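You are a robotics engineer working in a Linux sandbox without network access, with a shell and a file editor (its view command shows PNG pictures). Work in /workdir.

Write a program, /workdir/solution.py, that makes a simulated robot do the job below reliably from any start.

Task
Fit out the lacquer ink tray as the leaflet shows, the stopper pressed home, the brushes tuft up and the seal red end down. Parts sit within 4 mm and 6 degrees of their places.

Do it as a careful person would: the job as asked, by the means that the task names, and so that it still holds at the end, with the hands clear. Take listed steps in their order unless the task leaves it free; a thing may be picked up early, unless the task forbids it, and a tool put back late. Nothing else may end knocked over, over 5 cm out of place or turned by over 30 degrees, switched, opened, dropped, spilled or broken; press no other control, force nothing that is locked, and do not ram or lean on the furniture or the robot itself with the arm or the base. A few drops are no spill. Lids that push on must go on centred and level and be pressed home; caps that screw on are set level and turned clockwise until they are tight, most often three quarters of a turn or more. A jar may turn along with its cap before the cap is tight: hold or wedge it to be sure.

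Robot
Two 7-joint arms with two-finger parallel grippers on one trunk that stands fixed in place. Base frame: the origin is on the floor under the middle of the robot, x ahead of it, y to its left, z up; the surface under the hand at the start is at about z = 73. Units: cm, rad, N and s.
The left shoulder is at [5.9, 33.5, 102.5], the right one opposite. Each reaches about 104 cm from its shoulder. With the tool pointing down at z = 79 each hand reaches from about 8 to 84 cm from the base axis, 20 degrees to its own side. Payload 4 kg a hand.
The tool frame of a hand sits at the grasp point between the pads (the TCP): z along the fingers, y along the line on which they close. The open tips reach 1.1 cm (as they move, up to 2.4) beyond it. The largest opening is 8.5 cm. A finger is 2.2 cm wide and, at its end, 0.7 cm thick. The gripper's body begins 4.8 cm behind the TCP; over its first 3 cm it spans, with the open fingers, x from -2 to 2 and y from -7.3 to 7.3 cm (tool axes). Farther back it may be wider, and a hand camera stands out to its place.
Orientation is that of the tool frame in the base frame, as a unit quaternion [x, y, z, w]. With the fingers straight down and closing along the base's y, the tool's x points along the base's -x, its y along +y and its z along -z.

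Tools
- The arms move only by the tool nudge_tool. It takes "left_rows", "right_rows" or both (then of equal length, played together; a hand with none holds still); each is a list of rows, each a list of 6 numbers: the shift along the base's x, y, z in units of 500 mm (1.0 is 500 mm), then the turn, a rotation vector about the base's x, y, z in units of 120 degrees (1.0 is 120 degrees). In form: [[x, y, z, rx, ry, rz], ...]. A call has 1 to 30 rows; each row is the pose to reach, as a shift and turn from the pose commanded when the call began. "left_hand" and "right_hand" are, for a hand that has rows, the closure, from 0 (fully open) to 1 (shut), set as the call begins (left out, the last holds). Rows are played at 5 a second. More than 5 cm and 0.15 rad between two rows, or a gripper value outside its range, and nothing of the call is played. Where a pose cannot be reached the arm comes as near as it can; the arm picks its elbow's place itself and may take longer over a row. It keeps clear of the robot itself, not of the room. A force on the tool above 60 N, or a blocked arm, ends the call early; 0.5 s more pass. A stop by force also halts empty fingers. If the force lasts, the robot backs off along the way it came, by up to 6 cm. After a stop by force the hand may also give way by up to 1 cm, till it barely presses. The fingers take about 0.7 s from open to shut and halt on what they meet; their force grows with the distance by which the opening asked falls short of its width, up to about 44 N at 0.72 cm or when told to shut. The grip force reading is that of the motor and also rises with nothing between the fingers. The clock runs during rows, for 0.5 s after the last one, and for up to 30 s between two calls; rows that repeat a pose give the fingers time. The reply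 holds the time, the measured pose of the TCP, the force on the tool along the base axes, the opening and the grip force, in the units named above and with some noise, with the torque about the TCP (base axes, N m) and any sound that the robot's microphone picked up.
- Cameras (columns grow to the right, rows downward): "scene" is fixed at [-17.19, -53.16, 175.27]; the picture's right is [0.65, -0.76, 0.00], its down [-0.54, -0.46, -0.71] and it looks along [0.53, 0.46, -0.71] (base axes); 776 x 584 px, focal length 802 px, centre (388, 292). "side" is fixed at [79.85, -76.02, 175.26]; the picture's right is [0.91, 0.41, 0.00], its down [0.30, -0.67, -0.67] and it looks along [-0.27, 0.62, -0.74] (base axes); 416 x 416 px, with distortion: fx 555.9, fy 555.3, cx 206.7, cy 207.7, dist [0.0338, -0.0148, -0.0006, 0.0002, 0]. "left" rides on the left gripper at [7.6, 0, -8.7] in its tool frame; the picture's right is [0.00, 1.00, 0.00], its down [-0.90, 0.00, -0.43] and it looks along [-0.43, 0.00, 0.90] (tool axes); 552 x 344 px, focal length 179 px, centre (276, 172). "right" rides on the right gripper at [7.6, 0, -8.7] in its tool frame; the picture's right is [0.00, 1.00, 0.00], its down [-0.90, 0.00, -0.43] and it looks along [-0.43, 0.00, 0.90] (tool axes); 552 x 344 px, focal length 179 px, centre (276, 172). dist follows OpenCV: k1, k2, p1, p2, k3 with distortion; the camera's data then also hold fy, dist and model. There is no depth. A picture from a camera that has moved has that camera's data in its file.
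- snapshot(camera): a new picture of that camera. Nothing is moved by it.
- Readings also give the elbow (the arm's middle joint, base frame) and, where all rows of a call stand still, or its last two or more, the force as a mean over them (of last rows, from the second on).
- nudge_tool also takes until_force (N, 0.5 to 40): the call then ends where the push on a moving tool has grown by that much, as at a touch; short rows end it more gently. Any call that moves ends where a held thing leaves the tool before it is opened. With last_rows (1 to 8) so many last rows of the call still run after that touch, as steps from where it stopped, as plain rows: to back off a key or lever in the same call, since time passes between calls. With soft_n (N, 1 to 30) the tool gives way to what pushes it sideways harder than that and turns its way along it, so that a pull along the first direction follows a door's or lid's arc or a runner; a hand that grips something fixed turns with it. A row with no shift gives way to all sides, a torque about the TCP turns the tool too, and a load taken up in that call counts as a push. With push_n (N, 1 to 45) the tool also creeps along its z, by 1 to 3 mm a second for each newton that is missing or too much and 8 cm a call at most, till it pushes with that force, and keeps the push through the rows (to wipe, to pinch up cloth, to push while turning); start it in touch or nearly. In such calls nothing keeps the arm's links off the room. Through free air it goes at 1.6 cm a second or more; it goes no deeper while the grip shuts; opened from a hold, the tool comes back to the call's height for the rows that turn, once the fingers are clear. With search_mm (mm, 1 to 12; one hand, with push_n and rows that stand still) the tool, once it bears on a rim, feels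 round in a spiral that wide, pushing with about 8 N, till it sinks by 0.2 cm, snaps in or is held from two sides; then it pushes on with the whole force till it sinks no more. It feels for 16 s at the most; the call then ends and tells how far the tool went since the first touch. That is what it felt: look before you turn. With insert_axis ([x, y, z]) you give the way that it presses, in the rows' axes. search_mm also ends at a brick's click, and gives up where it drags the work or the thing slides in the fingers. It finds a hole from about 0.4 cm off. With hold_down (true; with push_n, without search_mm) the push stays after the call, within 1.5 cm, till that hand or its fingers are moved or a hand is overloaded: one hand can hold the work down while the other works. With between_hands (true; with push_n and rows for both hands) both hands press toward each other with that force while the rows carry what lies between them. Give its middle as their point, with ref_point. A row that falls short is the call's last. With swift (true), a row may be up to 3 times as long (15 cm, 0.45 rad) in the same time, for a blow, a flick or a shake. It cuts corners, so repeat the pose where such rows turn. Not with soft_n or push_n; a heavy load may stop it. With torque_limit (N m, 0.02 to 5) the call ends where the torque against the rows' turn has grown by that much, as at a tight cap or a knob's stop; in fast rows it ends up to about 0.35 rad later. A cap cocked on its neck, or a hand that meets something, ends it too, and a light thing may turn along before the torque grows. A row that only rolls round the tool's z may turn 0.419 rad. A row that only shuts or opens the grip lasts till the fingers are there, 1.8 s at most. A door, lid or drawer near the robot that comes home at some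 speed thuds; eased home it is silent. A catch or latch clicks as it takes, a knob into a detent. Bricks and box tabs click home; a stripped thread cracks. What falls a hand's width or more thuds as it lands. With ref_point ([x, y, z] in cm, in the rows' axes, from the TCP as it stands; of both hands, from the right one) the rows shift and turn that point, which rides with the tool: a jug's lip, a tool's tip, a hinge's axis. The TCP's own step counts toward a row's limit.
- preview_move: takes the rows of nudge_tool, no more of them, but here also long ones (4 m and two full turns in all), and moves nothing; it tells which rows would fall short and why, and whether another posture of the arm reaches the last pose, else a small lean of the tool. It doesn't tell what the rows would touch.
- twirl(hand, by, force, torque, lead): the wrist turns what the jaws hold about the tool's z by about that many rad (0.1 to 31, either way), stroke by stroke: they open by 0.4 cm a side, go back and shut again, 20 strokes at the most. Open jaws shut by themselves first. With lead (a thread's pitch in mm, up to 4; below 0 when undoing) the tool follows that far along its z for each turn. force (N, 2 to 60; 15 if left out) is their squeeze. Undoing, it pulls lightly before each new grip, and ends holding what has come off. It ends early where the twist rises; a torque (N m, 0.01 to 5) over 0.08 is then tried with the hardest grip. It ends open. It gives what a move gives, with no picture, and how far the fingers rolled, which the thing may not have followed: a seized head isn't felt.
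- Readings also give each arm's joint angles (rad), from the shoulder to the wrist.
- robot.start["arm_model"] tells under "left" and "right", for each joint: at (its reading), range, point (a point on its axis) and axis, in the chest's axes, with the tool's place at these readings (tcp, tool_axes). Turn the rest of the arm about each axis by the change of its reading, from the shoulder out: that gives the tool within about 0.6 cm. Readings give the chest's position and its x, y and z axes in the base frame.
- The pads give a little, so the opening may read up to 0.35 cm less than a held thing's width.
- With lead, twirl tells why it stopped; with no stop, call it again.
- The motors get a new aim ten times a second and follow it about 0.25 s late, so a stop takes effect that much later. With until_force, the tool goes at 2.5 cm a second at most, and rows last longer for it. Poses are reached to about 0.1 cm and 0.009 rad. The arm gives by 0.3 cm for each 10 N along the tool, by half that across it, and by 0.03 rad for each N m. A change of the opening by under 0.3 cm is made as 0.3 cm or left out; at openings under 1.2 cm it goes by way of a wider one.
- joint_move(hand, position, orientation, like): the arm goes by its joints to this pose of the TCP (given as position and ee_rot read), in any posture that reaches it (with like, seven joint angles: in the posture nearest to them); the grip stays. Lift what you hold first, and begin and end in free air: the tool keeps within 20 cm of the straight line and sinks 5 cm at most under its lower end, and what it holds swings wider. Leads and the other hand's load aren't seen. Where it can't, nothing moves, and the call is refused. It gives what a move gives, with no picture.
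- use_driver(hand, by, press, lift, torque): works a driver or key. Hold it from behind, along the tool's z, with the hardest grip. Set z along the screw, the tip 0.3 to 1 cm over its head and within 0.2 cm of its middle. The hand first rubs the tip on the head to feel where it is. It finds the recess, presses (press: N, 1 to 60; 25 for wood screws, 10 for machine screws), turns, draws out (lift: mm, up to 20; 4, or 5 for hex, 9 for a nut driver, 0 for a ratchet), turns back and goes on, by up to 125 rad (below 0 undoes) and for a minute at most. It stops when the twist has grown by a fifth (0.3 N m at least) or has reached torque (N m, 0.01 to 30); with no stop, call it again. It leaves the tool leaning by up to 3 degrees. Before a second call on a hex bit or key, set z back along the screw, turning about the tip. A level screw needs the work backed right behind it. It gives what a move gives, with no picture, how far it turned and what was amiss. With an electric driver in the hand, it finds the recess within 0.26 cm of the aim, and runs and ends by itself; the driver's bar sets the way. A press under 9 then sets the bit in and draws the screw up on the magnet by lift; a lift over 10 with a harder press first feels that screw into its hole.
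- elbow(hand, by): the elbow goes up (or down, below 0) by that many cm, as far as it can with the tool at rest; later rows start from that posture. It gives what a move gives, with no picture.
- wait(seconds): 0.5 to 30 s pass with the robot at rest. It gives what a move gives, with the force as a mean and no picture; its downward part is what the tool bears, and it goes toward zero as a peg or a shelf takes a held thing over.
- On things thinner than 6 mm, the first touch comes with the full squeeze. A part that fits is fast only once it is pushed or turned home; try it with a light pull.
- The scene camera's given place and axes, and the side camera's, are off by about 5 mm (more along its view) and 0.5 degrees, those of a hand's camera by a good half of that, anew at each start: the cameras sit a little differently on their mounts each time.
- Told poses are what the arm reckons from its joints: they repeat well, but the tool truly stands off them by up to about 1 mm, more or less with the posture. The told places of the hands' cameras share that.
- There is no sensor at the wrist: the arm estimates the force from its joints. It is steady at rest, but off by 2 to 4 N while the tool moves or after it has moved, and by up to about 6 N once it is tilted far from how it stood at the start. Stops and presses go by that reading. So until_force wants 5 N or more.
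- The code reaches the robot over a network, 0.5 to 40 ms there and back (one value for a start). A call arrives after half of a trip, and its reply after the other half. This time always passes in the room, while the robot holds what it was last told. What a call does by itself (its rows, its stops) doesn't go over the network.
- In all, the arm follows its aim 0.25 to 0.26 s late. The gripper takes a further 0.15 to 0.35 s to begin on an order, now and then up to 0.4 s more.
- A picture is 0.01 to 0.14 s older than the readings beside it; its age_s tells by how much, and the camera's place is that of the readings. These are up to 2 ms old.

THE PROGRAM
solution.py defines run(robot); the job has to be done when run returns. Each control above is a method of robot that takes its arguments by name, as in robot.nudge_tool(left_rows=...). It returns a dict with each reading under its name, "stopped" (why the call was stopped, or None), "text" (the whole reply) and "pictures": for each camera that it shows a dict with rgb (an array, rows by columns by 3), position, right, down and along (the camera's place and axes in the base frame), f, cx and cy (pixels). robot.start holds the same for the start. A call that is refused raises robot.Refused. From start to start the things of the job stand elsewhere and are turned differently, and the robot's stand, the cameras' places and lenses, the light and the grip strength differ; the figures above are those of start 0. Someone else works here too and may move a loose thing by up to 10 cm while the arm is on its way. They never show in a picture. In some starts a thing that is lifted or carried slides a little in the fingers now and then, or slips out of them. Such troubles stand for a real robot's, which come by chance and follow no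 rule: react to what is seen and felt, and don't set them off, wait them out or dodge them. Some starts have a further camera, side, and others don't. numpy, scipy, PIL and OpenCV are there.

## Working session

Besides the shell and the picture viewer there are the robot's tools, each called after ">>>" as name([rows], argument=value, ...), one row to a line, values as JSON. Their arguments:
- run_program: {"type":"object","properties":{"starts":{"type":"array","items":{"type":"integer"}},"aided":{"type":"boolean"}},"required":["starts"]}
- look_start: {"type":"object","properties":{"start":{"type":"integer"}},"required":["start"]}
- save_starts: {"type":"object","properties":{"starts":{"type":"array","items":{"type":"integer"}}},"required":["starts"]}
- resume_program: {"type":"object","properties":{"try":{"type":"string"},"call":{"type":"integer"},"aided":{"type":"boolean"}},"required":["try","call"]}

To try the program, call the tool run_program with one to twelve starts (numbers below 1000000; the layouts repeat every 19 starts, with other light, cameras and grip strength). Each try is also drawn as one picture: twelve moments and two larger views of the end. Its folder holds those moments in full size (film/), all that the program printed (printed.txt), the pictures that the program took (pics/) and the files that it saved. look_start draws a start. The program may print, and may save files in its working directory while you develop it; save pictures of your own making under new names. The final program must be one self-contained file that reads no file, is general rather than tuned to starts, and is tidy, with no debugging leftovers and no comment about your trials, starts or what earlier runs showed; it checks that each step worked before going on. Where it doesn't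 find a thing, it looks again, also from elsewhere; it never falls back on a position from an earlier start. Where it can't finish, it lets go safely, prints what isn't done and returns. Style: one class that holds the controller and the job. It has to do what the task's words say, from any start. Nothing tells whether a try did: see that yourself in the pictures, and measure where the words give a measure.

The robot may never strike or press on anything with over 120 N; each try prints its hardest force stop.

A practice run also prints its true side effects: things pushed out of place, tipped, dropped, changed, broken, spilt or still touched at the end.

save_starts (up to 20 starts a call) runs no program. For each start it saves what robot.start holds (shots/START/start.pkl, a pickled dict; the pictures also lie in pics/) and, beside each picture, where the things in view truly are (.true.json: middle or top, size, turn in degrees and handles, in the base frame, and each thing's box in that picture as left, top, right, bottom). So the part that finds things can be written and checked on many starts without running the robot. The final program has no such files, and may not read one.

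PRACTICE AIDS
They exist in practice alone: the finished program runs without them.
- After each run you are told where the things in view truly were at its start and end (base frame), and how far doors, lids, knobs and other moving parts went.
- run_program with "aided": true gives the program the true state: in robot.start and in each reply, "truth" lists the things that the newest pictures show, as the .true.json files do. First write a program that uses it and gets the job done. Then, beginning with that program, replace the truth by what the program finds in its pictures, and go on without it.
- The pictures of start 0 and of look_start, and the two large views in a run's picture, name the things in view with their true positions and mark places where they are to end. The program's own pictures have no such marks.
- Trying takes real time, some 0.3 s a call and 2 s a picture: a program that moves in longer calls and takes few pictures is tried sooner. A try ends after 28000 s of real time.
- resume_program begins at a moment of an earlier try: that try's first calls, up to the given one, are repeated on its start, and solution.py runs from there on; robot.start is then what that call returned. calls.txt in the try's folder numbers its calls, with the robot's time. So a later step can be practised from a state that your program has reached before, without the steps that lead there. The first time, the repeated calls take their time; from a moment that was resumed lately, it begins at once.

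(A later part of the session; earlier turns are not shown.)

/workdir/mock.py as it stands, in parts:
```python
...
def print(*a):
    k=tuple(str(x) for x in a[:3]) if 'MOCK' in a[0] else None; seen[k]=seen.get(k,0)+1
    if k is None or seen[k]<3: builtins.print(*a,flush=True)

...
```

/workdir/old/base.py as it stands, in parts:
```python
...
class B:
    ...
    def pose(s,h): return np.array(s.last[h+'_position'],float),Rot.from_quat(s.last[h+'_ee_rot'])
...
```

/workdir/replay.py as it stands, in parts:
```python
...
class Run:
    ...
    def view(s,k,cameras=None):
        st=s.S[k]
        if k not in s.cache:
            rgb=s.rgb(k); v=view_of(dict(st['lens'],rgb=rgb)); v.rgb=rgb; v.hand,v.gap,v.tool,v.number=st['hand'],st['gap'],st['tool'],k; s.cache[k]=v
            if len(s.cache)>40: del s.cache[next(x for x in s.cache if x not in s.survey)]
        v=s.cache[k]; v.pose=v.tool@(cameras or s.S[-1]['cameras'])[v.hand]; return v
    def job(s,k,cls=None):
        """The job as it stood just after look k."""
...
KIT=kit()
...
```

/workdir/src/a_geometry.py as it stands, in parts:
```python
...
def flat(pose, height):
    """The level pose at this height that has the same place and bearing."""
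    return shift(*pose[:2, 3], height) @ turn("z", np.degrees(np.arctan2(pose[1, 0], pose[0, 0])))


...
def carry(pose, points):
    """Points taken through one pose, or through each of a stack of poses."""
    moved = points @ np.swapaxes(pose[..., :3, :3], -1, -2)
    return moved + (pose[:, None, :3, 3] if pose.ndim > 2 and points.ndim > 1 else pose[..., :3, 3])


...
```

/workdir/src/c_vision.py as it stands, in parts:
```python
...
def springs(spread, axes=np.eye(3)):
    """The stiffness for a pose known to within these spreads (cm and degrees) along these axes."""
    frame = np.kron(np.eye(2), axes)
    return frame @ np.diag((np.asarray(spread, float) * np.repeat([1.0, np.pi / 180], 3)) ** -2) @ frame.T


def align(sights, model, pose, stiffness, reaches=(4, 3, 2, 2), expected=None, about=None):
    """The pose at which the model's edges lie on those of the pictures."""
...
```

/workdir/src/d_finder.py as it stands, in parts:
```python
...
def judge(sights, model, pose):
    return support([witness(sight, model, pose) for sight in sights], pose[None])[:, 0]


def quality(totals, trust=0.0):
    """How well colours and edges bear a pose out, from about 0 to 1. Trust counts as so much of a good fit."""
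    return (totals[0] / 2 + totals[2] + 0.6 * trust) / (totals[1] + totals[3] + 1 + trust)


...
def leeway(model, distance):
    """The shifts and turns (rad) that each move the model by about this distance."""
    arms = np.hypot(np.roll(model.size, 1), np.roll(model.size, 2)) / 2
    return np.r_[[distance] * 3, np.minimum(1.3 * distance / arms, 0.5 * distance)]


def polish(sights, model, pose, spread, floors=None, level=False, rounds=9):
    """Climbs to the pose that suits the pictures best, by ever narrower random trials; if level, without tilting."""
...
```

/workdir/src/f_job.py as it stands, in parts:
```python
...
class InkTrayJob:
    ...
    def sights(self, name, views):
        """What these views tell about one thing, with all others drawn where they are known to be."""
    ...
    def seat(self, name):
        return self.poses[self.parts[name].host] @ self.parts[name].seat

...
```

```bash
cd /workdir; grep -h " cal " runs/01[34]*/log.txt | sed -E 's/ +/ /g' | cut -c1-110; cat > t_seat.py <<'E'
from replay import *
import sys
out=[]
for R in [Run(os.path.basename(os.path.dirname(d))) for p in sys.argv[1].split() for d in sorted(glob.glob('/workdir/runs/'+p+'/states.pkl'))]:
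  for k,s in enumerate(R.S):
    n=s['name']
    if not n or s['tag'] not in('move','insert') and not (s['tag']=='peek' and n in s['done']): continue
    part=KIT[n]; h=part.host
    if h not in s['truth']: continue
    j=R.job(k); view=R.view(k); host,pose,sights=KIT[h],j.poses[h],j.sights(h,[view])
    moved=polish(sights,host,pose,leeway(host,0.4)*(1,1,0.03,0.03,0.03,1),rounds=6)
    rivals=[align(sights,host,each,springs([0.3,0.3,0.05,0.25,0.25,2.0]),(3,2,2),about=part.seat[:3,3]) for each in (pose,flat(moved,pose[2,3]))]
    T=[judge(sights,host,r) for r in rivals]; f=[quality(t,12.) for t in T]
    e=[np.linalg.norm((carry(r,host.middle)-s['truth'][h]['centre'])[:2]) for r in rivals]; d=np.linalg.norm((rivals[0]-rivals[1])[:2,3])
    if d>.15 and (f[1]>f[0] or e[0]>e[1]+.15): print(R.name[2:],k,n[:6],h,np.round(f,2),'d %.2f'%d,'err',np.round(e,2),'size %.0f'%(T[0][1]+T[0][3]),'GOOD' if e[1]<e[0] else 'bad',flush=True)
E
(./py t_seat.py '014_start35 014_start33 014_start27 013*' > /tmp/o1 2>&1 &) ; ./py t_seat.py '011* 014_start2[49] 014_start36' > /tmp/o2 2>&1; sleep 15; cat /tmp/o1 /tmp/o2
```

```text
 26 cal left [-0.08 0.04 0.51 -0.02 0.18 0.08] err [-0.04 -0.04 -0.02] yaw -0.1 tilt 0.0/0
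 50 cal right [-0.01 0.14 0.12 -0.07 -0.07 0.09] err [ 0.03 -0.1 -0.02] yaw -0.2 tilt 0.0/0
 31 cal left [-0.02 0.2 0.03 0.14 0.08 0.02] err [-0.02 -0. -0.02] yaw 0.1 tilt 0.0/0
 65 cal right [ 0.18 -0.02 -0.31 -0.08 0.02 0.08] err [ 0.01 -0.04 -0.02] yaw -0.1 tilt 0.0/0
 24 cal left [ 0.18 -0.12 0.22 0.11 0.17 0.07] err [ 0. 0.01 -0.02] yaw 0.1 tilt 0.0/0
 48 cal right [ 0.08 0.25 -0.05 0.03 -0.09 0.17] err [ 0.04 -0.02 -0.02] yaw 0.3 tilt 0.0/0
 24 cal left [-0.08 -0.09 -0.27 -0.17 0.05 0. ] err [-0.03 0.01 -0.03] yaw 0.0 tilt 0.0/0
 49 cal right [ 0.32 -0.19 0.48 0.06 -0.1 -0.27] err [-0.04 -0.06 -0.03] yaw -0.0 tilt 0.0/0
 30 cal left [ 0.4 -0.08 0.6 -0.08 0.07 -0.04] err [ 0.01 -0.11 -0.02] yaw 0.0 tilt 0.0/0
 64 cal right [ 0.21 -0.1 -0.31 0.26 0.1 0.03] err [ 0. 0.02 -0.02] yaw 0.1 tilt 0.0/0
 25 cal left [ 0.12 -0.2 -0.15 0.05 0.34 0.18] err [-0.02 -0.09 -0.03] yaw -0.1 tilt 0.0/0
 49 cal right [ 0.06 0.12 0.04 0.09 -0.3 -0.09] err [-0.02 0.07 -0.03] yaw 0.0 tilt 0.0/0
 32 cal left [ 0.42 -0.13 0.17 -0.01 0.03 -0.07] err [ 0.02 0.01 -0.02] yaw -0.1 tilt 0.0/0
 67 cal right [-0.49 0.01 0.11 -0.05 -0.09 -0.04] err [-0.01 0. -0.02] yaw -0.1 tilt 0.0/0
 25 cal left [-0.11 -0.23 -0.22 0.14 -0.05 0.11] err [-0.03 -0.04 -0.02] yaw 0.3 tilt 0.0/0
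 49 cal right [ 0.34 -0.3 0.09 0.01 0.04 -0.28] err [-0. -0.13 -0.02] yaw 0.2 tilt 0.0/0
 26 cal left [-0.16 0.03 0.21 0.14 0.3 -0.05] err [ 0.03 0.04 -0.02] yaw -0.4 tilt 0.0/0
 59 cal right [ 0.05 -0.05 -0.2 0.04 0.15 0.01] err [ 0.09 0.03 -0.03] yaw -0.1 tilt 0.0/0
4_start35 51 inksto tray [0.53 0.64] d 0.22 err [0.28 0.35] size 265 bad
4_start35 54 inksto tray [0.52 0.63] d 0.44 err [0.23 0.4 ] size 287 bad
4_start35 56 inksto tray [0.56 0.66] d 0.35 err [0.25 0.38] size 274 bad
4_start35 61 rest tray [0.63 0.66] d 0.23 err [0.25 0.04] size 169 GOOD
4_start35 62 rest tray [0.6  0.66] d 0.23 err [0.25 0.03] size 183 GOOD
4_start35 78 lid pot [0.63 0.47] d 0.35 err [0.33 0.09] size 7 GOOD
4_start35 101 stand tray [0.42 0.45] d 0.84 err [0.33 0.51] size 96 bad
4_start35 103 stand tray [0.52 0.52] d 0.30 err [0.12 0.19] size 98 bad
4_start35 104 stand tray [0.47 0.53] d 0.40 err [0.06 0.43] size 120 bad
4_start35 120 bamboo stand [0.8 0.8] d 0.28 err [0.25 0.1 ] size 121 GOOD
4_start35 121 bamboo stand [0.8 0.8] d 0.32 err [0.33 0.17] size 124 GOOD
4_start35 124 bamboo stand [0.8 0.8] d 0.30 err [0.3  0.14] size 126 GOOD
4_start35 130 bamboo stand [0.79 0.79] d 0.41 err [0.27 0.22] size 125 GOOD
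4_start35 154 seal stand [0.5  0.61] d 0.44 err [0.05 0.47] size 19 bad
4_start35 160 seal stand [0.69 0.69] d 0.23 err [0.27 0.49] size 23 bad
4_start35 165 seal stand [0.7  0.73] d 0.30 err [0.37 0.43] size 44 bad
4_start35 170 seal stand [0.74 0.76] d 0.29 err [0.26 0.35] size 50 bad
4_start35 171 seal stand [0.67 0.71] d 0.34 err [0.45 0.5 ] size 44 bad
4_start35 174 inksto tray [0.23 0.39] d 1.00 err [0.27 0.76] size 63 bad
4_start35 178 lid pot [0.64 0.72] d 0.53 err [0.76 0.22] size 35 GOOD
4_start27 33 inksto tray [0.74 0.76] d 0.42 err [0.05 0.46] size 392 bad
3_start20 100 inksto tray [0.51 0.52] d 0.34 err [0.14 0.33] size 107 bad
3_start23 32 inksto tray [0.73 0.74] d 0.41 err [0.08 0.49] size 389 bad
1_start19 30 inksto tray [0.71 0.72] d 0.41 err [0.13 0.41] size 384 bad
1_start19 31 inksto tray [0.71 0.72] d 0.43 err [0.14 0.43] size 389 bad
1_start20 35 rest tray [0.63 0.69] d 0.21 err [0.18 0.4 ] size 159 bad
1_start20 71 lid pot [0.51 0.69] d 0.30 err [0.27 0.15] size 33 GOOD
1_start20 88 stand tray [0.44 0.46] d 0.26 err [0.1  0.32] size 55 bad
1_start20 89 stand tray [0.5  0.52] d 0.27 err [0.37 0.16] size 59 GOOD
1_start23 35 inksto tray [0.74 0.75] d 0.40 err [0.06 0.44] size 384 bad
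1_start23 36 inksto tray [0.73 0.75] d 0.39 err [0.03 0.41] size 395 badbash:  7372 Killed                     ./py t_seat.py '011* 014_start2[49] 014_start36' > /tmp/o2 2>&1
```

```bash
cd /workdir && wc -l src/*.py hooks.py && cat src/a_geometry.py src/b_models.py
```

```text
   286 src/a_geometry.py
   214 src/b_models.py
   136 src/c_vision.py
   302 src/d_finder.py
   119 src/e_planner.py
   790 src/f_job.py
   129 hooks.py
  1976 total
"""Fits out the lacquer ink tray as its leaflet shows.

Every part is modelled by convex solids and found by fitting that model to pictures of the hand
cameras. A planner picks a grasp that is clear both where the part lies and where it belongs,
each part is set in by touch, and every step is checked before the next one begins.
Lengths are in cm, angles in degrees unless said otherwise, and a pose is a 4 x 4 matrix.
"""
import functools
import itertools
from types import SimpleNamespace

import cv2
import numpy as np
from scipy.spatial.transform import Rotation


# ---------------------------------------------------------------------------------- geometry

def shift(x=0.0, y=0.0, z=0.0):
    pose = np.eye(4)
    pose[:3, 3] = x, y, z
    return pose


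def turn(axis, degrees):
    pose = np.eye(4)
    i, j = {"x": (1, 2), "y": (2, 0), "z": (0, 1)}[axis]
    cos, sin = np.cos(np.radians(degrees)), np.sin(np.radians(degrees))
    pose[i, i], pose[i, j], pose[j, i], pose[j, j] = cos, -sin, sin, cos
    return pose


def rigid(steps):
    """Poses from six numbers each: a shift and a rotation vector (rad)."""
    steps = np.asarray(steps, float)
    poses = np.zeros(steps.shape[:-1] + (4, 4))
    poses[..., :3, :3] = Rotation.from_rotvec(steps[..., 3:]).as_matrix()
    poses[..., :3, 3] = steps[..., :3]
    poses[..., 3, 3] = 1.0
    return poses


def stepped(pose, steps, about=None):
    """The pose shifted along the base axes and turned about a point, its origin by default."""
    about = pose[:3, 3] if about is None else about
    return shift(*about) @ rigid(steps) @ shift(*-about) @ pose


def difference(start, end):
    """The step that leads from one pose to another."""
    rotation = Rotation.from_matrix(end[:3, :3] @ start[:3, :3].T)
    return np.r_[end[:3, 3] - start[:3, 3], rotation.as_rotvec()]


def flat(pose, height):
    """The level pose at this height that has the same place and bearing."""
    return shift(*pose[:2, 3], height) @ turn("z", np.degrees(np.arctan2(pose[1, 0], pose[0, 0])))


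def inverse(pose):
    return np.linalg.inv(pose)


def carry(pose, points):
    """Points taken through one pose, or through each of a stack of poses."""
    moved = points @ np.swapaxes(pose[..., :3, :3], -1, -2)
    return moved + (pose[:, None, :3, 3] if pose.ndim > 2 and points.ndim > 1 else pose[..., :3, 3])


def unit(vectors):
    return vectors / np.maximum(np.linalg.norm(vectors, axis=-1, keepdims=True), 1e-9)


def angle(one, other):
    return np.degrees(np.arccos(np.clip(unit(one) @ unit(other), -1.0, 1.0)))


def prism(lower, upper, material):
    """The convex solid between two rings of corners, each running counter-clockwise."""
    corners = np.vstack([lower, upper]).astype(float)
    lower, upper = np.split(corners, 2)
    sides = np.cross(np.roll(lower + upper, -1, 0) - lower - upper, upper - lower)
    top = np.cross(lower[1] - lower[0], lower[2] - lower[1])
    normals = unit(np.vstack([sides, top, -top]))
    return SimpleNamespace(corners=corners, normals=normals, material=material,
                           offsets=(corners @ normals.T).max(0))


def box(xs, ys, zs, material):
    ring = [(xs[0], ys[0]), (xs[1], ys[0]), (xs[1], ys[1]), (xs[0], ys[1])]
    return prism([(*p, zs[0]) for p in ring], [(*p, zs[1]) for p in ring], material)


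def block(width, length, zs, material, at=(0.0, 0.0)):
    return box(at[0] + np.array([-0.5, 0.5]) * width, at[1] + np.array([-0.5, 0.5]) * length,
               zs, material)


def drum(radii, zs, material, at=(0.0, 0.0)):
    """An upright cylinder, or with two radii a cone."""
    radii = np.broadcast_to(radii, 2)
    count = 24 if radii.max() > 1.0 else 16
    phase = np.arange(count) * 2 * np.pi / count
    ring = np.c_[np.cos(phase), np.sin(phase), np.zeros(count)] / np.cos(np.pi / count) ** 0.5
    return prism(*(ring * r + (*at, z) for r, z in zip(radii, zs)), material)


def wedge(xs, ring, material):
    """A solid with this outline in y and z."""
    return prism(*([(x, *p) for p in ring] for x in xs), material)


def hoop(inner, outer, zs, material, count=20):
    """A round wall, made of straight pieces."""
    pieces = []
    for a, b in zip(range(count), range(1, count + 1)):
        ring = [r * np.exp(2j * np.pi * k / count) / np.cos(np.pi / count) ** 0.5
                for r, k in ((inner, a), (outer, a), (outer, b), (inner, b))]
        pieces.append(prism(*([(p.real, p.imag, z) for p in ring] for z in zs), material))
    return pieces


def placed(pose, solids):
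    result = []
    for solid in solids:
        normals = solid.normals @ pose[:3, :3].T
        result.append(SimpleNamespace(corners=carry(pose, solid.corners), normals=normals,
                                      offsets=solid.offsets + normals @ pose[:3, 3],
                                      material=solid.material))
    return result


def clearance(points, solids, limit=3.0):
    """How far each point is from the solids, up to a limit; below 0 it is inside one."""
    result = np.full(len(points), float(limit))
    low, high = points.min(0) - limit, points.max(0) + limit
    for solid in solids:
        if (solid.corners.max(0) > low).all() and (solid.corners.min(0) < high).all():
            result = np.minimum(result, (solid.normals @ points.T - solid.offsets[:, None]).max(0))
    return result


def strike(solid, origin, rays):
    """How far along each ray the solid is met (inf for a miss), and on which face."""
    slope = (solid.normals @ rays.T) + 1e-12
    reach = (solid.offsets - solid.normals @ origin)[:, None] / slope
    enter = np.where(slope < 0, reach, -np.inf)
    near, far = enter.max(0), np.where(slope > 0, reach, np.inf).min(0)
    return np.where((near < far) & (near > 0), near, np.inf), enter.argmax(0)


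def edge_points(solids, spacing):
    """Points along all edges of the solids, with the direction and the length that each stands for."""
    rows = []
    for solid in solids:
        lower, upper = np.split(solid.corners, 2)
        for a, b in zip(np.vstack([lower, upper, lower]),
                        np.vstack([np.roll(lower, -1, 0), np.roll(upper, -1, 0), upper])):
            length = np.linalg.norm(b - a)
            if length > 0.04:
                count = int(length / spacing + 0.987)
                for share in (np.arange(count) + 0.5) / count:
                    rows.append([*(a + share * (b - a)), *((b - a) / length), length / count])
    rows = np.array(rows)
    rows = rows[clearance(rows[:, :3], solids) > -0.004]
    return SimpleNamespace(points=rows[:, :3], along=rows[:, 3:6], length=rows[:, 6])


def face_points(solids, spacing):
    """Points spread evenly over the outside of the solids, with their normals and materials."""
    rows = []
    for solid in solids:
        lower, upper = np.split(solid.corners, 2)
        sides = np.stack([lower, np.roll(lower, -1, 0), np.roll(upper, -1, 0), upper], 1)
        for ring, normal in zip([*sides, upper, lower], solid.normals):
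            rows += [[*ring[0], *(b - ring[0]), *(c - b), *normal, MATERIALS.index(solid.material)]
                     for b, c in zip(ring[1:], ring[2:])]
    rows = np.array(rows)
    counts = np.linalg.norm(np.cross(rows[:, 3:6], rows[:, 6:9]), axis=1) / (2 * spacing ** 2)
    numbers = np.arange(int(counts.sum())) + 0.5
    pick = np.searchsorted(counts.cumsum(), numbers)
    rows, out = rows[pick], np.sqrt((counts.cumsum()[pick] - numbers) / counts[pick])[:, None]
    points = rows[:, :3] + out * (rows[:, 3:6] + (numbers * 0.618034 % 1)[:, None] * rows[:, 6:9])
    bare = clearance(points + 0.001 * rows[:, 9:12], solids) > 0
    return SimpleNamespace(points=points[bare], normals=rows[bare, 9:12], materials=rows[bare, 12].astype(int),
                           area=spacing ** 2)


def model_of(solids, spacing):
    corners = np.vstack([solid.corners for solid in solids])
    return SimpleNamespace(solids=solids, corners=corners, middle=(corners.min(0) + corners.max(0)) / 2,
                           size=np.ptp(corners, axis=0), edges=edge_points(solids, spacing),
                           faces=face_points(solids, spacing))


# A relief is a map of the greatest height of the solids over each cell of the working area.
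CELL, RELIEF_ORIGIN, RELIEF_SHAPE = 0.1, np.array([10.0, -70.0]), np.array([1000, 1400])


def relief_of(solids, onto=None):
    relief = np.zeros(RELIEF_SHAPE, np.float32) if onto is None else onto.copy()
    for solid in solids:
        low, high = cells(solid.corners.min(0)), cells(solid.corners.max(0)) + 1
        xs, ys = (RELIEF_ORIGIN[k] + CELL * (np.arange(low[k], high[k], dtype=np.float32) + 0.5) for k in (0, 1))
        top, bottom = np.inf, -np.inf
        for (nx, ny, nz), offset in zip(solid.normals, solid.offsets):
            level = ((offset - nx * xs)[:, None] - ny * ys) / (nz if abs(nz) > 1e-4 else 1e-4)
            top, bottom = (top, np.maximum(bottom, level)) if nz < -1e-4 else (np.minimum(top, level), bottom)
        window = relief[low[0]:high[0], low[1]:high[1]]
        window[:] = np.where(top > bottom, np.maximum(window, top), window)
    return relief


def cells(points):
    return np.clip(((points[..., :2] - RELIEF_ORIGIN) / CELL).astype(int), 0, RELIEF_SHAPE - 1)


def heights(relief, points):
    index = cells(points)
    return relief[index[..., 0], index[..., 1]]


def headroom(relief, points):
    """How far each set of points can sink before it meets the relief."""
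    return (points[..., 2] - heights(relief, points)).min(-1)


def widened(relief, margin):
    """The relief with everything grown sideways by the margin, or below 0 shrunk."""
    width = 2 * round(abs(margin) / CELL) + 1
    return (cv2.dilate if margin > 0 else cv2.erode)(relief, np.ones((width, width), np.uint8))


# ------------------------------------------------------------------------------------ the arms

SIDE = {"left": 1.0, "right": -1.0}
SHOULDER = np.array([6.0, 33.0, 102.48])
UPPER_ARM, FOREARM, WRIST = 42.08, 31.43, 30.95
LINK_OFFSETS = 1.18, -1.29
JOINT_LIMITS = np.array([[-3.05, -2.2, -3.05, 0.035, -3.05, -2.04, -3.05],
                         [3.05, 2.2, 3.05, 2.53, 3.05, 2.04, 3.05]])
SWIVELS = np.radians(np.arange(-10, 61, 10.0))
DOWN = np.diag([-1.0, 1.0, -1.0, 1.0])


def mirrored(hand, pose):
    """The right arm is the mirror image of the left one."""
    mirror = np.diag([1.0, SIDE[hand], 1.0, 1.0])
    return mirror @ pose @ mirror


def postures(hand, tools):
    """For each pose of the tool the most comfortable joint angles, and how awkward even these are."""
    tools = mirrored(hand, tools)[..., None, :3, :]
    up, tool_x, tool_z = np.array([0.0, 0.0, 1.0]), tools[..., 0], tools[..., 2]
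    line = aim = tools[..., 3] - WRIST * tool_z - SHOULDER + np.zeros((len(SWIVELS), 1))
    for _ in range(3):
        span = np.linalg.norm(aim, axis=-1, keepdims=True)
        way = aim / span
        outward = unit(np.cross(up, way))
        bulge = np.cos(SWIVELS)[:, None] * np.cross(way, outward) + np.sin(SWIVELS)[:, None] * outward
        cosine = np.clip((UPPER_ARM ** 2 + span ** 2 - FOREARM ** 2) / (2 * UPPER_ARM * span), -1, 0.9999)
        upper = cosine * way + np.sqrt(1 - cosine ** 2) * bulge
        fore = unit(aim - UPPER_ARM * upper)
        axis2, axis4 = unit(np.cross(up, upper)), unit(np.cross(bulge, way))
        aim = line - LINK_OFFSETS[0] * axis2 - LINK_OFFSETS[1] * axis4
    axis6 = unit(np.cross(fore, tool_z))

    def swing(a, b, axis):
        return np.arctan2((np.cross(a, b) * axis).sum(-1), (a * b).sum(-1))

    joints = np.stack([-np.arctan2(upper[..., 1], upper[..., 0]), np.arccos(upper[..., 2]),
                       swing(axis2, axis4, upper), swing(upper, fore, axis4),
                       swing(axis4, axis6, fore), swing(fore, tool_z, axis6),
                       swing(np.cross(axis6, tool_z), -tool_x, tool_z)], -1)
    room = np.minimum(joints - JOINT_LIMITS[0], JOINT_LIMITS[1] - joints)
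    cost = (1.5 * (SWIVELS - 0.35) ** 2 + 6 * (np.maximum(0.45 - room, 0) ** 2).sum(-1)
            + 6 * np.maximum(0.3 - joints[..., 1], 0) ** 2 + 10 * np.maximum(0.6 - joints[..., 5], 0) ** 2
            + 2 * np.maximum(abs(joints[..., 4]) - 0.9, 0) ** 2)
    cost[(room.min(-1) < 0.1) | (span[..., 0] > UPPER_ARM + FOREARM - 0.7) | (joints[..., 1] < 0.1)] = np.inf
    return np.take_along_axis(joints, cost.argmin(-1)[..., None, None], -2)[..., 0, :], cost.min(-1)


def upright(x, y, z, yaw=0.0, lean=0.0):
    """A pose of the tool that points down, leaning away from its camera's side by the lean."""
    return shift(x, y, z) @ turn("z", yaw) @ turn("y", -lean) @ DOWN


# ------------------------------------------------------------------------------------- models
# The tray's frame has its origin on the board under the tray's middle, x to the right and y away
# from the robot. A part's frame has its origin under the part's middle.

TABLE_HEIGHT, BOARD, FLOOR, WALL = 73.0, 0.9, 0.6, 2.0
SLOT_X, SLOT_Y = -2.4, 2.5
HOLE_DEPTH = 2.8

# How each material looks beside the board: its brightness, redness and yellowness (all logarithmic),
# and the spreads of its brightness, saturation and hue.
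COLOURS = {
    "other": (0.0, 0.1, 0.1, 0.9, 0.35, 0.3),
    "board": (0.0, 0.14, 0.19, 0.22, 0.04, 0.016),
    "table": (0.5, 0.09, 0.21, 0.25, 0.06, 0.018),
    "paper": (0.5, 0.01, 0.0, 0.4, 0.08, 0.05),
    "gripper": (-0.65, 0.01, -0.01, 0.6, 0.07, 0.08),
    "lacquer": (-1.0, 0.11, 0.01, 0.45, 0.16, 0.08),
    "red lacquer": (-0.46, 0.87, 0.09, 0.3, 0.2, 0.05),
    "beech": (0.0, 0.26, 0.39, 0.28, 0.06, 0.02),
    "paulownia": (0.18, 0.1, 0.215, 0.36, 0.06, 0.022),
    "stone": (-0.45, 0.14, -0.09, 0.45, 0.04, 0.055),
    "wood": (0.1, 0.25, 0.36, 0.5, 0.075, 0.022),
    "white": (0.38, 0.001, 0.015, 0.42, 0.05, 0.05),
    "paste": (-0.59, 1.0, 0.04, 0.25, 0.12, 0.05),
    "cobalt": (-0.25, -0.22, -0.45, 0.25, 0.13, 0.05),
    "copper": (-0.11, 0.49, 0.38, 0.42, 0.15, 0.045),
    "hole": (-1.6, 0.3, 0.15, 0.35, 0.17, 0.12),
    "brass": (-0.18, 0.22, 0.72, 0.45, 0.22, 0.05),
    "vermilion": (-0.25, 0.84, 0.25, 0.35, 0.2, 0.11),
    "walnut": (-0.45, 0.25, 0.19, 0.38, 0.11, 0.04),
    "ebony": (-0.75, 0.19, 0.23, 0.42, 0.14, 0.05),
    "horn": (-0.85, 0.1, 0.1, 0.45, 0.1, 0.05),
    "jade": (0.05, -0.21, 0.24, 0.28, 0.05, 0.055),
    "bamboo": (0.05, 0.2, 0.47, 0.25, 0.06, 0.022),
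}
MATERIALS = list(COLOURS)
# Backgrounds that can pass for a material when they are in shadow or mirror the room.
LOOK_ALIKES = {"paulownia": ["table"], "ebony": ["board", "lacquer", "walnut"], "horn": ["board", "lacquer", "walnut"]}
BOARD_COLOUR = -1.15, 0.26, 0.25
RACK_BASE = block(17.0, 3.0, (0.0, 0.4), "beech", (23.0, 14.0))
# The strokes of the two gold characters on the ink stick, each from one x and y to another.
INSCRIPTION = [(0.03, 1.8, 0.03, 0.4), (-0.45, 1.5, 0.57, 1.5), (-0.65, 1.08, 0.7, 1.08), (-0.38, 1.72, -0.6, 1.33),
               (-0.05, 0.98, -0.63, 0.5), (0.1, 0.98, 0.68, 0.5), (0.03, -0.62, 0.03, -1.9), (-0.48, -0.62, -0.48, -1.0),
               (0.52, -0.62, 0.52, -1.0), (-0.48, -0.62, 0.52, -0.62), (-0.48, -0.98, 0.52, -0.98),
               (-0.52, -1.15, 0.55, -1.15), (-0.65, -1.33, 0.68, -1.33), (-0.6, -1.53, 0.63, -1.53),
               (-0.52, -1.72, 0.55, -1.72), (-0.65, -1.92, 0.68, -1.92)]
CLUTTER = box((-80.0, -40.0), (-16.0, 44.0), (0.0, 7.0), "other")
FINGER_SHADE = box((-1.1, 1.1), (-0.7, 0.7), (-6.0, 2.3), "gripper")


def tray_solids():
    """The floor, the walls, and the linings that have the slots for the dividers."""
    height, slot = (FLOOR, WALL - 0.05), 0.35
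    solids = [box((-9.3, 9.3), (-9.5, 9.5), (0.0, FLOOR), "lacquer"),
              box((-8.6, 8.6), (-8.8, 8.8), (0.1, FLOOR + 0.002), "red lacquer")]
    solids += [box(xs, (-9.5, 9.5), height, "lacquer") for xs in ((-9.3, -8.9), (8.5, 9.3))]
    solids += [box((-9.3, 9.3), ys, height, "lacquer") for ys in ((-9.5, -9.1), (9.1, 9.5))]
    solids.append(box((4.1, 4.5), (-8.7, 8.7), height, "lacquer"))
    for ys in ((-9.2, -8.7), (8.7, 9.2)):
        solids += [box(xs, ys, height, "lacquer") for xs in ((-8.5, SLOT_X - slot), (SLOT_X + slot, 8.5))]
    for xs in ((-9.0, -8.5), (3.7, 4.2)):
        solids += [box(xs, ys, height, "lacquer") for ys in ((-9.2, SLOT_Y - slot), (SLOT_Y + slot, 9.2))]
    return solids


def fixture_solids():
    """The board's rack, cleats and stopper block."""
    solids = [block(17.0, 3.0, (0.0, 3.2), "beech", (23.0, 14.0)),
              block(1.8, 1.8, (0.0, 1.2), "beech", (-27.6, 15.0))]
    solids += [block(4.0, 0.6, (0.0, 0.8), "beech", (-17.0, y)) for y in (8.5, 13.5)]
    solids += [block(2.4, 0.4, (0.0, 0.5), "beech", (x * reach, y + side))
               for y, reach in ((14.0, 4.5), (18.0, 7.1)) for x in (-1, 1) for side in (-0.55, 0.55)]
    return solids


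def ground_solids():
    """The board, the table, and the room that the leaflet takes."""
    return [box((-33.0, 33.0), (-12.0, 20.0), (-BOARD, 0.0), "board"),
            box((-80.0, 39.0), (-16.0, 44.0), (-4.0, -BOARD), "table"),
            wedge((-21.0, 21.0), [(22.1, -BOARD), (41.5, -BOARD), (38.0, 25.6), (37.2, 25.6)], "paper")]


def gripper_solids(gap):
    """The gripper and the wrist in the tool's frame; the two pads come first."""
    tip, half = fingertip(gap), gap / 2
    outline = [(-1.1, tip - 3.75), (1.1, tip - 3.75), (1.1, tip - 0.4), (0.7, tip), (-0.7, tip), (-1.1, tip - 0.4)]
    knuckle = (5.9 + 0.16 * gap, -5.8 - 0.3 * gap)
    finger = [prism(*([(x, y, z) for x, z in outline] for y in (half + 0.7, half)), "gripper"),
              box((-0.8, 0.8), (half + 0.7, half + 1.3), (tip - 4.2, tip - 0.6), "gripper"),
              wedge((-1.4, 1.4), [(half + 0.1, tip - 4.9), (half + 3.0, tip - 4.9), (half + 2.9, tip - 3.7),
                                  (half + 1.2, tip - 2.9), (half + 0.1, tip - 3.7)], "gripper"),
              wedge((-1.95, 1.95), [(0.6, -9.0), (knuckle[0], knuckle[1] - 1.0), (knuckle[0], knuckle[1] + 0.5),
                                    (half + 2.9, tip - 4.2), (half + 0.1, tip - 3.9), (0.6, -5.5)], "gripper")]
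    pairs = zip(finger, placed(turn("z", 180), finger))
    return [solid for pair in pairs for solid in pair] + [
        prism([(-3.1, -4.2, -9.5), (3.1, -4.2, -9.5), (3.1, 4.2, -9.5), (-3.1, 4.2, -9.5)],
              [(-2.0, -3.2, -4.8), (2.0, -3.2, -4.8), (2.0, 3.2, -4.8), (-2.0, 3.2, -4.8)], "gripper"),
        drum(3.9, (-24.0, -9.5), "gripper"), drum(5.2, (-37.0, -24.0), "gripper"),
        box((3.7, 9.5), (-1.3, 1.3), (-11.8, -7.7), "gripper"),
        box((3.0, 7.4), (-4.6, 4.6), (-16.0, -13.5), "gripper"),
        box((-5.6, -3.1), (-1.5, 1.5), (-11.3, -7.8), "gripper")]


def fingertip(gap):
    """How far the fingers reach beyond the tool's point at this opening."""
    return np.sqrt(5.71 ** 2 - (gap / 2 - 0.49) ** 2) - 3.2


def pinch(width, xs, zs, frame=np.eye(4), span=(-30.0, 30.0), passing=False):
    """Two sides of a part that the pads can take, closing along the frame's y.

    They bear on the rectangle of xs and zs, and must themselves stay within the span of z.
    A passing hold serves only to offer the part to the other hand.
    """
    return SimpleNamespace(width=width, xs=xs, zs=zs, frame=frame, span=span, passing=passing)


def mark(strokes, blur, reach, height, colour):
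    """A pattern of strokes on a part's top, which shows as a change toward this colour."""
    axes = [np.linspace(-half, half, 2 * round(1.5 * half / blur) + 1) for half in reach]
    points = np.stack(np.meshgrid(*axes, [height]), -1)[:, :, 0]
    ink = np.vstack([np.linspace(stroke[:2], stroke[2:], 30) for stroke in strokes])
    distances = np.linalg.norm(points[..., None, :2] - ink, axis=-1).min(-1)
    return SimpleNamespace(points=points, pattern=np.exp(-(distances / blur) ** 2 / 2), colour=np.array(colour))


def kit():
    """The tray and its parts, in the order in which they are looked for.

    A part has its seat in the frame of its host and goes in by its depth, with some play; the fingers may leave
    it the last allowance of that way. It is the same after 1 / turns of a full turn, and can lie in any of its attitudes,
    the usual one first. It is easily taken for its twins; its mark or detail tells them apart, and is seen
    best from its aspects. The fingers should take it near its balance point, the more so the heavier it is.
    """
    def part(solids, host, seat, depth, turns, pinches, attitudes=(), twins=(), aspects=((0, 0, 1), (0, 0, -1)),
             marked=None, detail=None, heft=0.15, balance=None, play=0.08, spacing=0.3):
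        model = model_of(solids, spacing)
        centre = model.middle if balance is None else np.array([0.0, 0.0, balance])
        return SimpleNamespace(
            **vars(model), host=host, seat=seat, depth=depth, allowance=min(depth - 0.5, 0.9),
            play=play, pinches=pinches, heft=heft, balance=centre,
            symmetries=np.array([turn("z", 360 * k / turns) for k in range(turns)]), attitudes=attitudes or [erect],
            twins=[shift(*centre) @ twin @ shift(*-centre) for twin in twins], aspects=unit(np.array(aspects, float)),
            mark=marked, detail=model_of(detail, 0.12) if detail else model)

    def divider(length, notch_at, bridge, seat, turns):
        solids = [box((-length / 2, notch_at - 0.36), (-0.29, 0.29), (0.0, 1.4), "paulownia"),
                  box((notch_at + 0.36, length / 2), (-0.29, 0.29), (0.0, 1.4), "paulownia"),
                  block(0.74, 0.58, bridge, "paulownia", (notch_at, 0.0))]
        pinches = [pinch(0.6, (-length / 2, length / 2), (0.0, 1.4))]
        pinches += [pinch(1.4, (x, x), (-0.29, 0.29), shift(z=0.7) @ turn("x", 90), passing=True) for x in (-4.6, 4.6)]
        return part(solids, "tray", seat, 1.4, turns, pinches, [erect, turn("x", 90)],
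                    flips[1:2] if turns == 2 else flips, around[::2], heft=0.3)

    def dish(floor, inner, zs, material, seat_x, turns, **more):
        walls = [box(xs, (-5.28, 5.28), zs, material) for xs in ((-2.77, -inner[0]), (inner[0], 2.77))]
        walls += [box((-inner[0], inner[0]), ys, zs, material) for ys in ((-5.28, -inner[1]), (inner[1], 5.28))]
        return part([floor, *walls], "tray", shift(seat_x, -3.25, FLOOR), 1.4, turns,
                    [pinch(5.58, (-5.28, 5.28), (0.0, zs[1]), across)], spacing=0.4, **more)

    def brush(radius, ferrule, belly, length, material, seat_y):
        solids = [drum(radius, (0.0, ferrule), material), drum(radius, (ferrule, ferrule + 1.5), "horn"),
                  drum(radius, (ferrule + 1.5, belly), "white"), drum((radius, 0.08), (belly, length), "white")]
        return part(solids, "stand", shift(0, seat_y, 3.6 - HOLE_DEPTH), HOLE_DEPTH, 24,
                    [pinch(2 * radius, (0.0, 0.0), (0.0, ferrule), span=(0.0, ferrule))], [erect, turn("y", 90)],
                    aspects=around, balance=6.0, spacing=0.45)

    erect, across, flips = np.eye(4), turn("z", 90), [turn(axis, 180) for axis in "zxy"]
    around = [(0, 1, 0), (1, 0, 0), (0, -1, 0), (-1, 0, 0)]
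    basin = wedge((-2.2, 2.2), [(-4.7, 0.0), (4.7, 0.0), (4.7, 1.3), (1.7, 2.2), (-4.7, 2.2)], "stone")
    well = mark([(-2, 3.2, -2, 4.4), (-2, 4.4, 2, 4.4), (2, 4.4, 2, 3.2)], 0.6, (1.9, 4.3), 2.2, (-1, 0, 0))
    inscription = mark(INSCRIPTION, 0.08, (0.9, 2.3), 1.49, (1, -0.33, 0.33))
    spout = placed(shift(1.66, 0.0, 2.22) @ turn("y", 40), [drum((0.22, 0.17), (0.0, 1.38), "copper")])
    holes = [block(1.7, 1.7, (3.59, 3.603), "hole", (0.0, -6.3))]
    holes += [drum(radius, (3.59, 3.603), "hole", (0.0, y)) for radius, y in ((0.63, 6.3), (0.53, 2.1), (0.43, -2.1))]
    return {
        "tray": part(tray_solids(), None, None, 0.0, 1, [], spacing=0.7),
        "stand": part([block(3.76, 17.0, (0.0, 3.6), "walnut"), *holes], "tray", shift(6.5, 0, FLOOR), 1.4, 1,
                      [pinch(3.8, (-8.5, 8.5), (0.0, 3.6), across)], twins=flips[:1], heft=0.5, spacing=0.4),
        "inkstone": dish(basin, (2.2, 4.7), (0.0, 2.48), "stone", 0.8, 1, twins=flips[:1], marked=well, heft=1.2),
        "rest": dish(block(5.54, 10.56, (0.0, 1.9), "wood"), (1.25, 4.37), (1.9, 2.38), "wood", -5.6, 2, heft=0.5),
        "pot": part([drum(2.6, (0.1, 1.4), "white"), drum(2.3, (0.0, 0.1), "white"), drum(2.1, (1.3, 1.403), "paste"),
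                     *hoop(2.1, 2.6, (1.4, 2.47), "white")], "tray", shift(-5.6, 5.75, FLOOR), 1.4, 24,
                    [pinch(5.2, (0.0, 0.0), (0.1, 2.47))], heft=0.5, play=0.3),
        "lid": part([drum((1.9, 2.05), (0.0, 0.5), "white"), drum(2.6, (0.5, 0.8), "cobalt"),
                     drum((2.6, 0.73), (0.8, 1.28), "cobalt"), drum(0.73, (1.28, 2.5), "white")],
                    "pot", shift(z=1.97), 0.5, 24, [pinch(1.48, (0.0, 0.0), (1.3, 2.5), span=(1.35, 30.0))], heft=0.5),
        "dropper": part([drum(2.5, (0.0, 2.15), "copper"), drum((2.45, 0.8), (2.15, 2.5), "copper"),
                         drum(0.8, (2.5, 3.5), "copper"), drum(0.4, (3.49, 3.503), "hole"), *spout],
                        "tray", shift(0.8, 5.75, FLOOR), 1.4, 1,
                        [pinch(1.5, (0.0, 0.0), (2.5, 3.5), turn("z", yaw), (2.6, 30.0)) for yaw in (-22.5, 22.5)],
                        twins=[turn("z", yaw) for yaw in range(2, 360, 2)], aspects=[(-1, 0, 2)], detail=spout,
                        heft=0.5, balance=2.0, play=0.4, spacing=0.25),
        "seal": part([block(1.58, 1.58, (0.003, 6.2), "jade"), block(1.5, 1.5, (0.0, 0.03), "paste")],
                     "stand", shift(0, -6.3, 3.6 - HOLE_DEPTH), HOLE_DEPTH, 4, [pinch(1.6, (-0.8, 0.8), (0.0, 6.2))],
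                     [erect, turn("y", 90)], flips[1:2], spacing=0.25),
        "ink stick": part([block(2.18, 8.38, (0.0, 1.49), "vermilion")], "rest", shift(z=1.9), 0.5, 1,
                          [pinch(2.2, (-4.19, 4.19), (0.0, 1.49), across),
                           pinch(1.5, (-4.19, 4.19), (-1.09, 1.09), shift(z=0.745) @ across @ turn("x", 90))],
                          [erect, turn("y", 90), turn("x", 90)], flips, [(0, 0, 1)], inscription, heft=0.3),
        "bamboo brush": brush(0.6, 13.5, 16.7, 19.1, "bamboo", 6.3),
        "black brush": brush(0.5, 12.4, 14.9, 17.4, "ebony", 2.1),
        "red brush": brush(0.4, 11.45, 13.85, 15.7, "vermilion", -2.1),
        "long divider": divider(17.98, SLOT_Y, (0.7, 1.4), shift(SLOT_X, 0, FLOOR) @ turn("z", 90), 1),
        "short divider": divider(12.78, 0.0, (0.0, 0.7), shift(SLOT_X, SLOT_Y, FLOOR), 2),
        "stopper": part([drum((0.28, 0.35), (0.0, 0.12), "brass"), drum(0.35, (0.12, 0.8), "brass"),
                         drum(0.75, (0.8, 1.02), "brass"), drum((0.38, 0.65), (1.02, 1.55), "brass"),
                         drum(0.65, (1.55, 2.38), "brass")], "dropper", shift(z=2.7), 0.8, 24,
                        [pinch(1.3, (0.0, 0.0), (1.55, 2.3), span=(1.05, 30.0)),
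                         pinch(2.38, (0.0, 0.0), (0.0, 0.0), shift(z=1.19) @ turn("x", 90))],
                        [turn("y", -94), erect], aspects=around, balance=1.7, spacing=0.14),
    }
```

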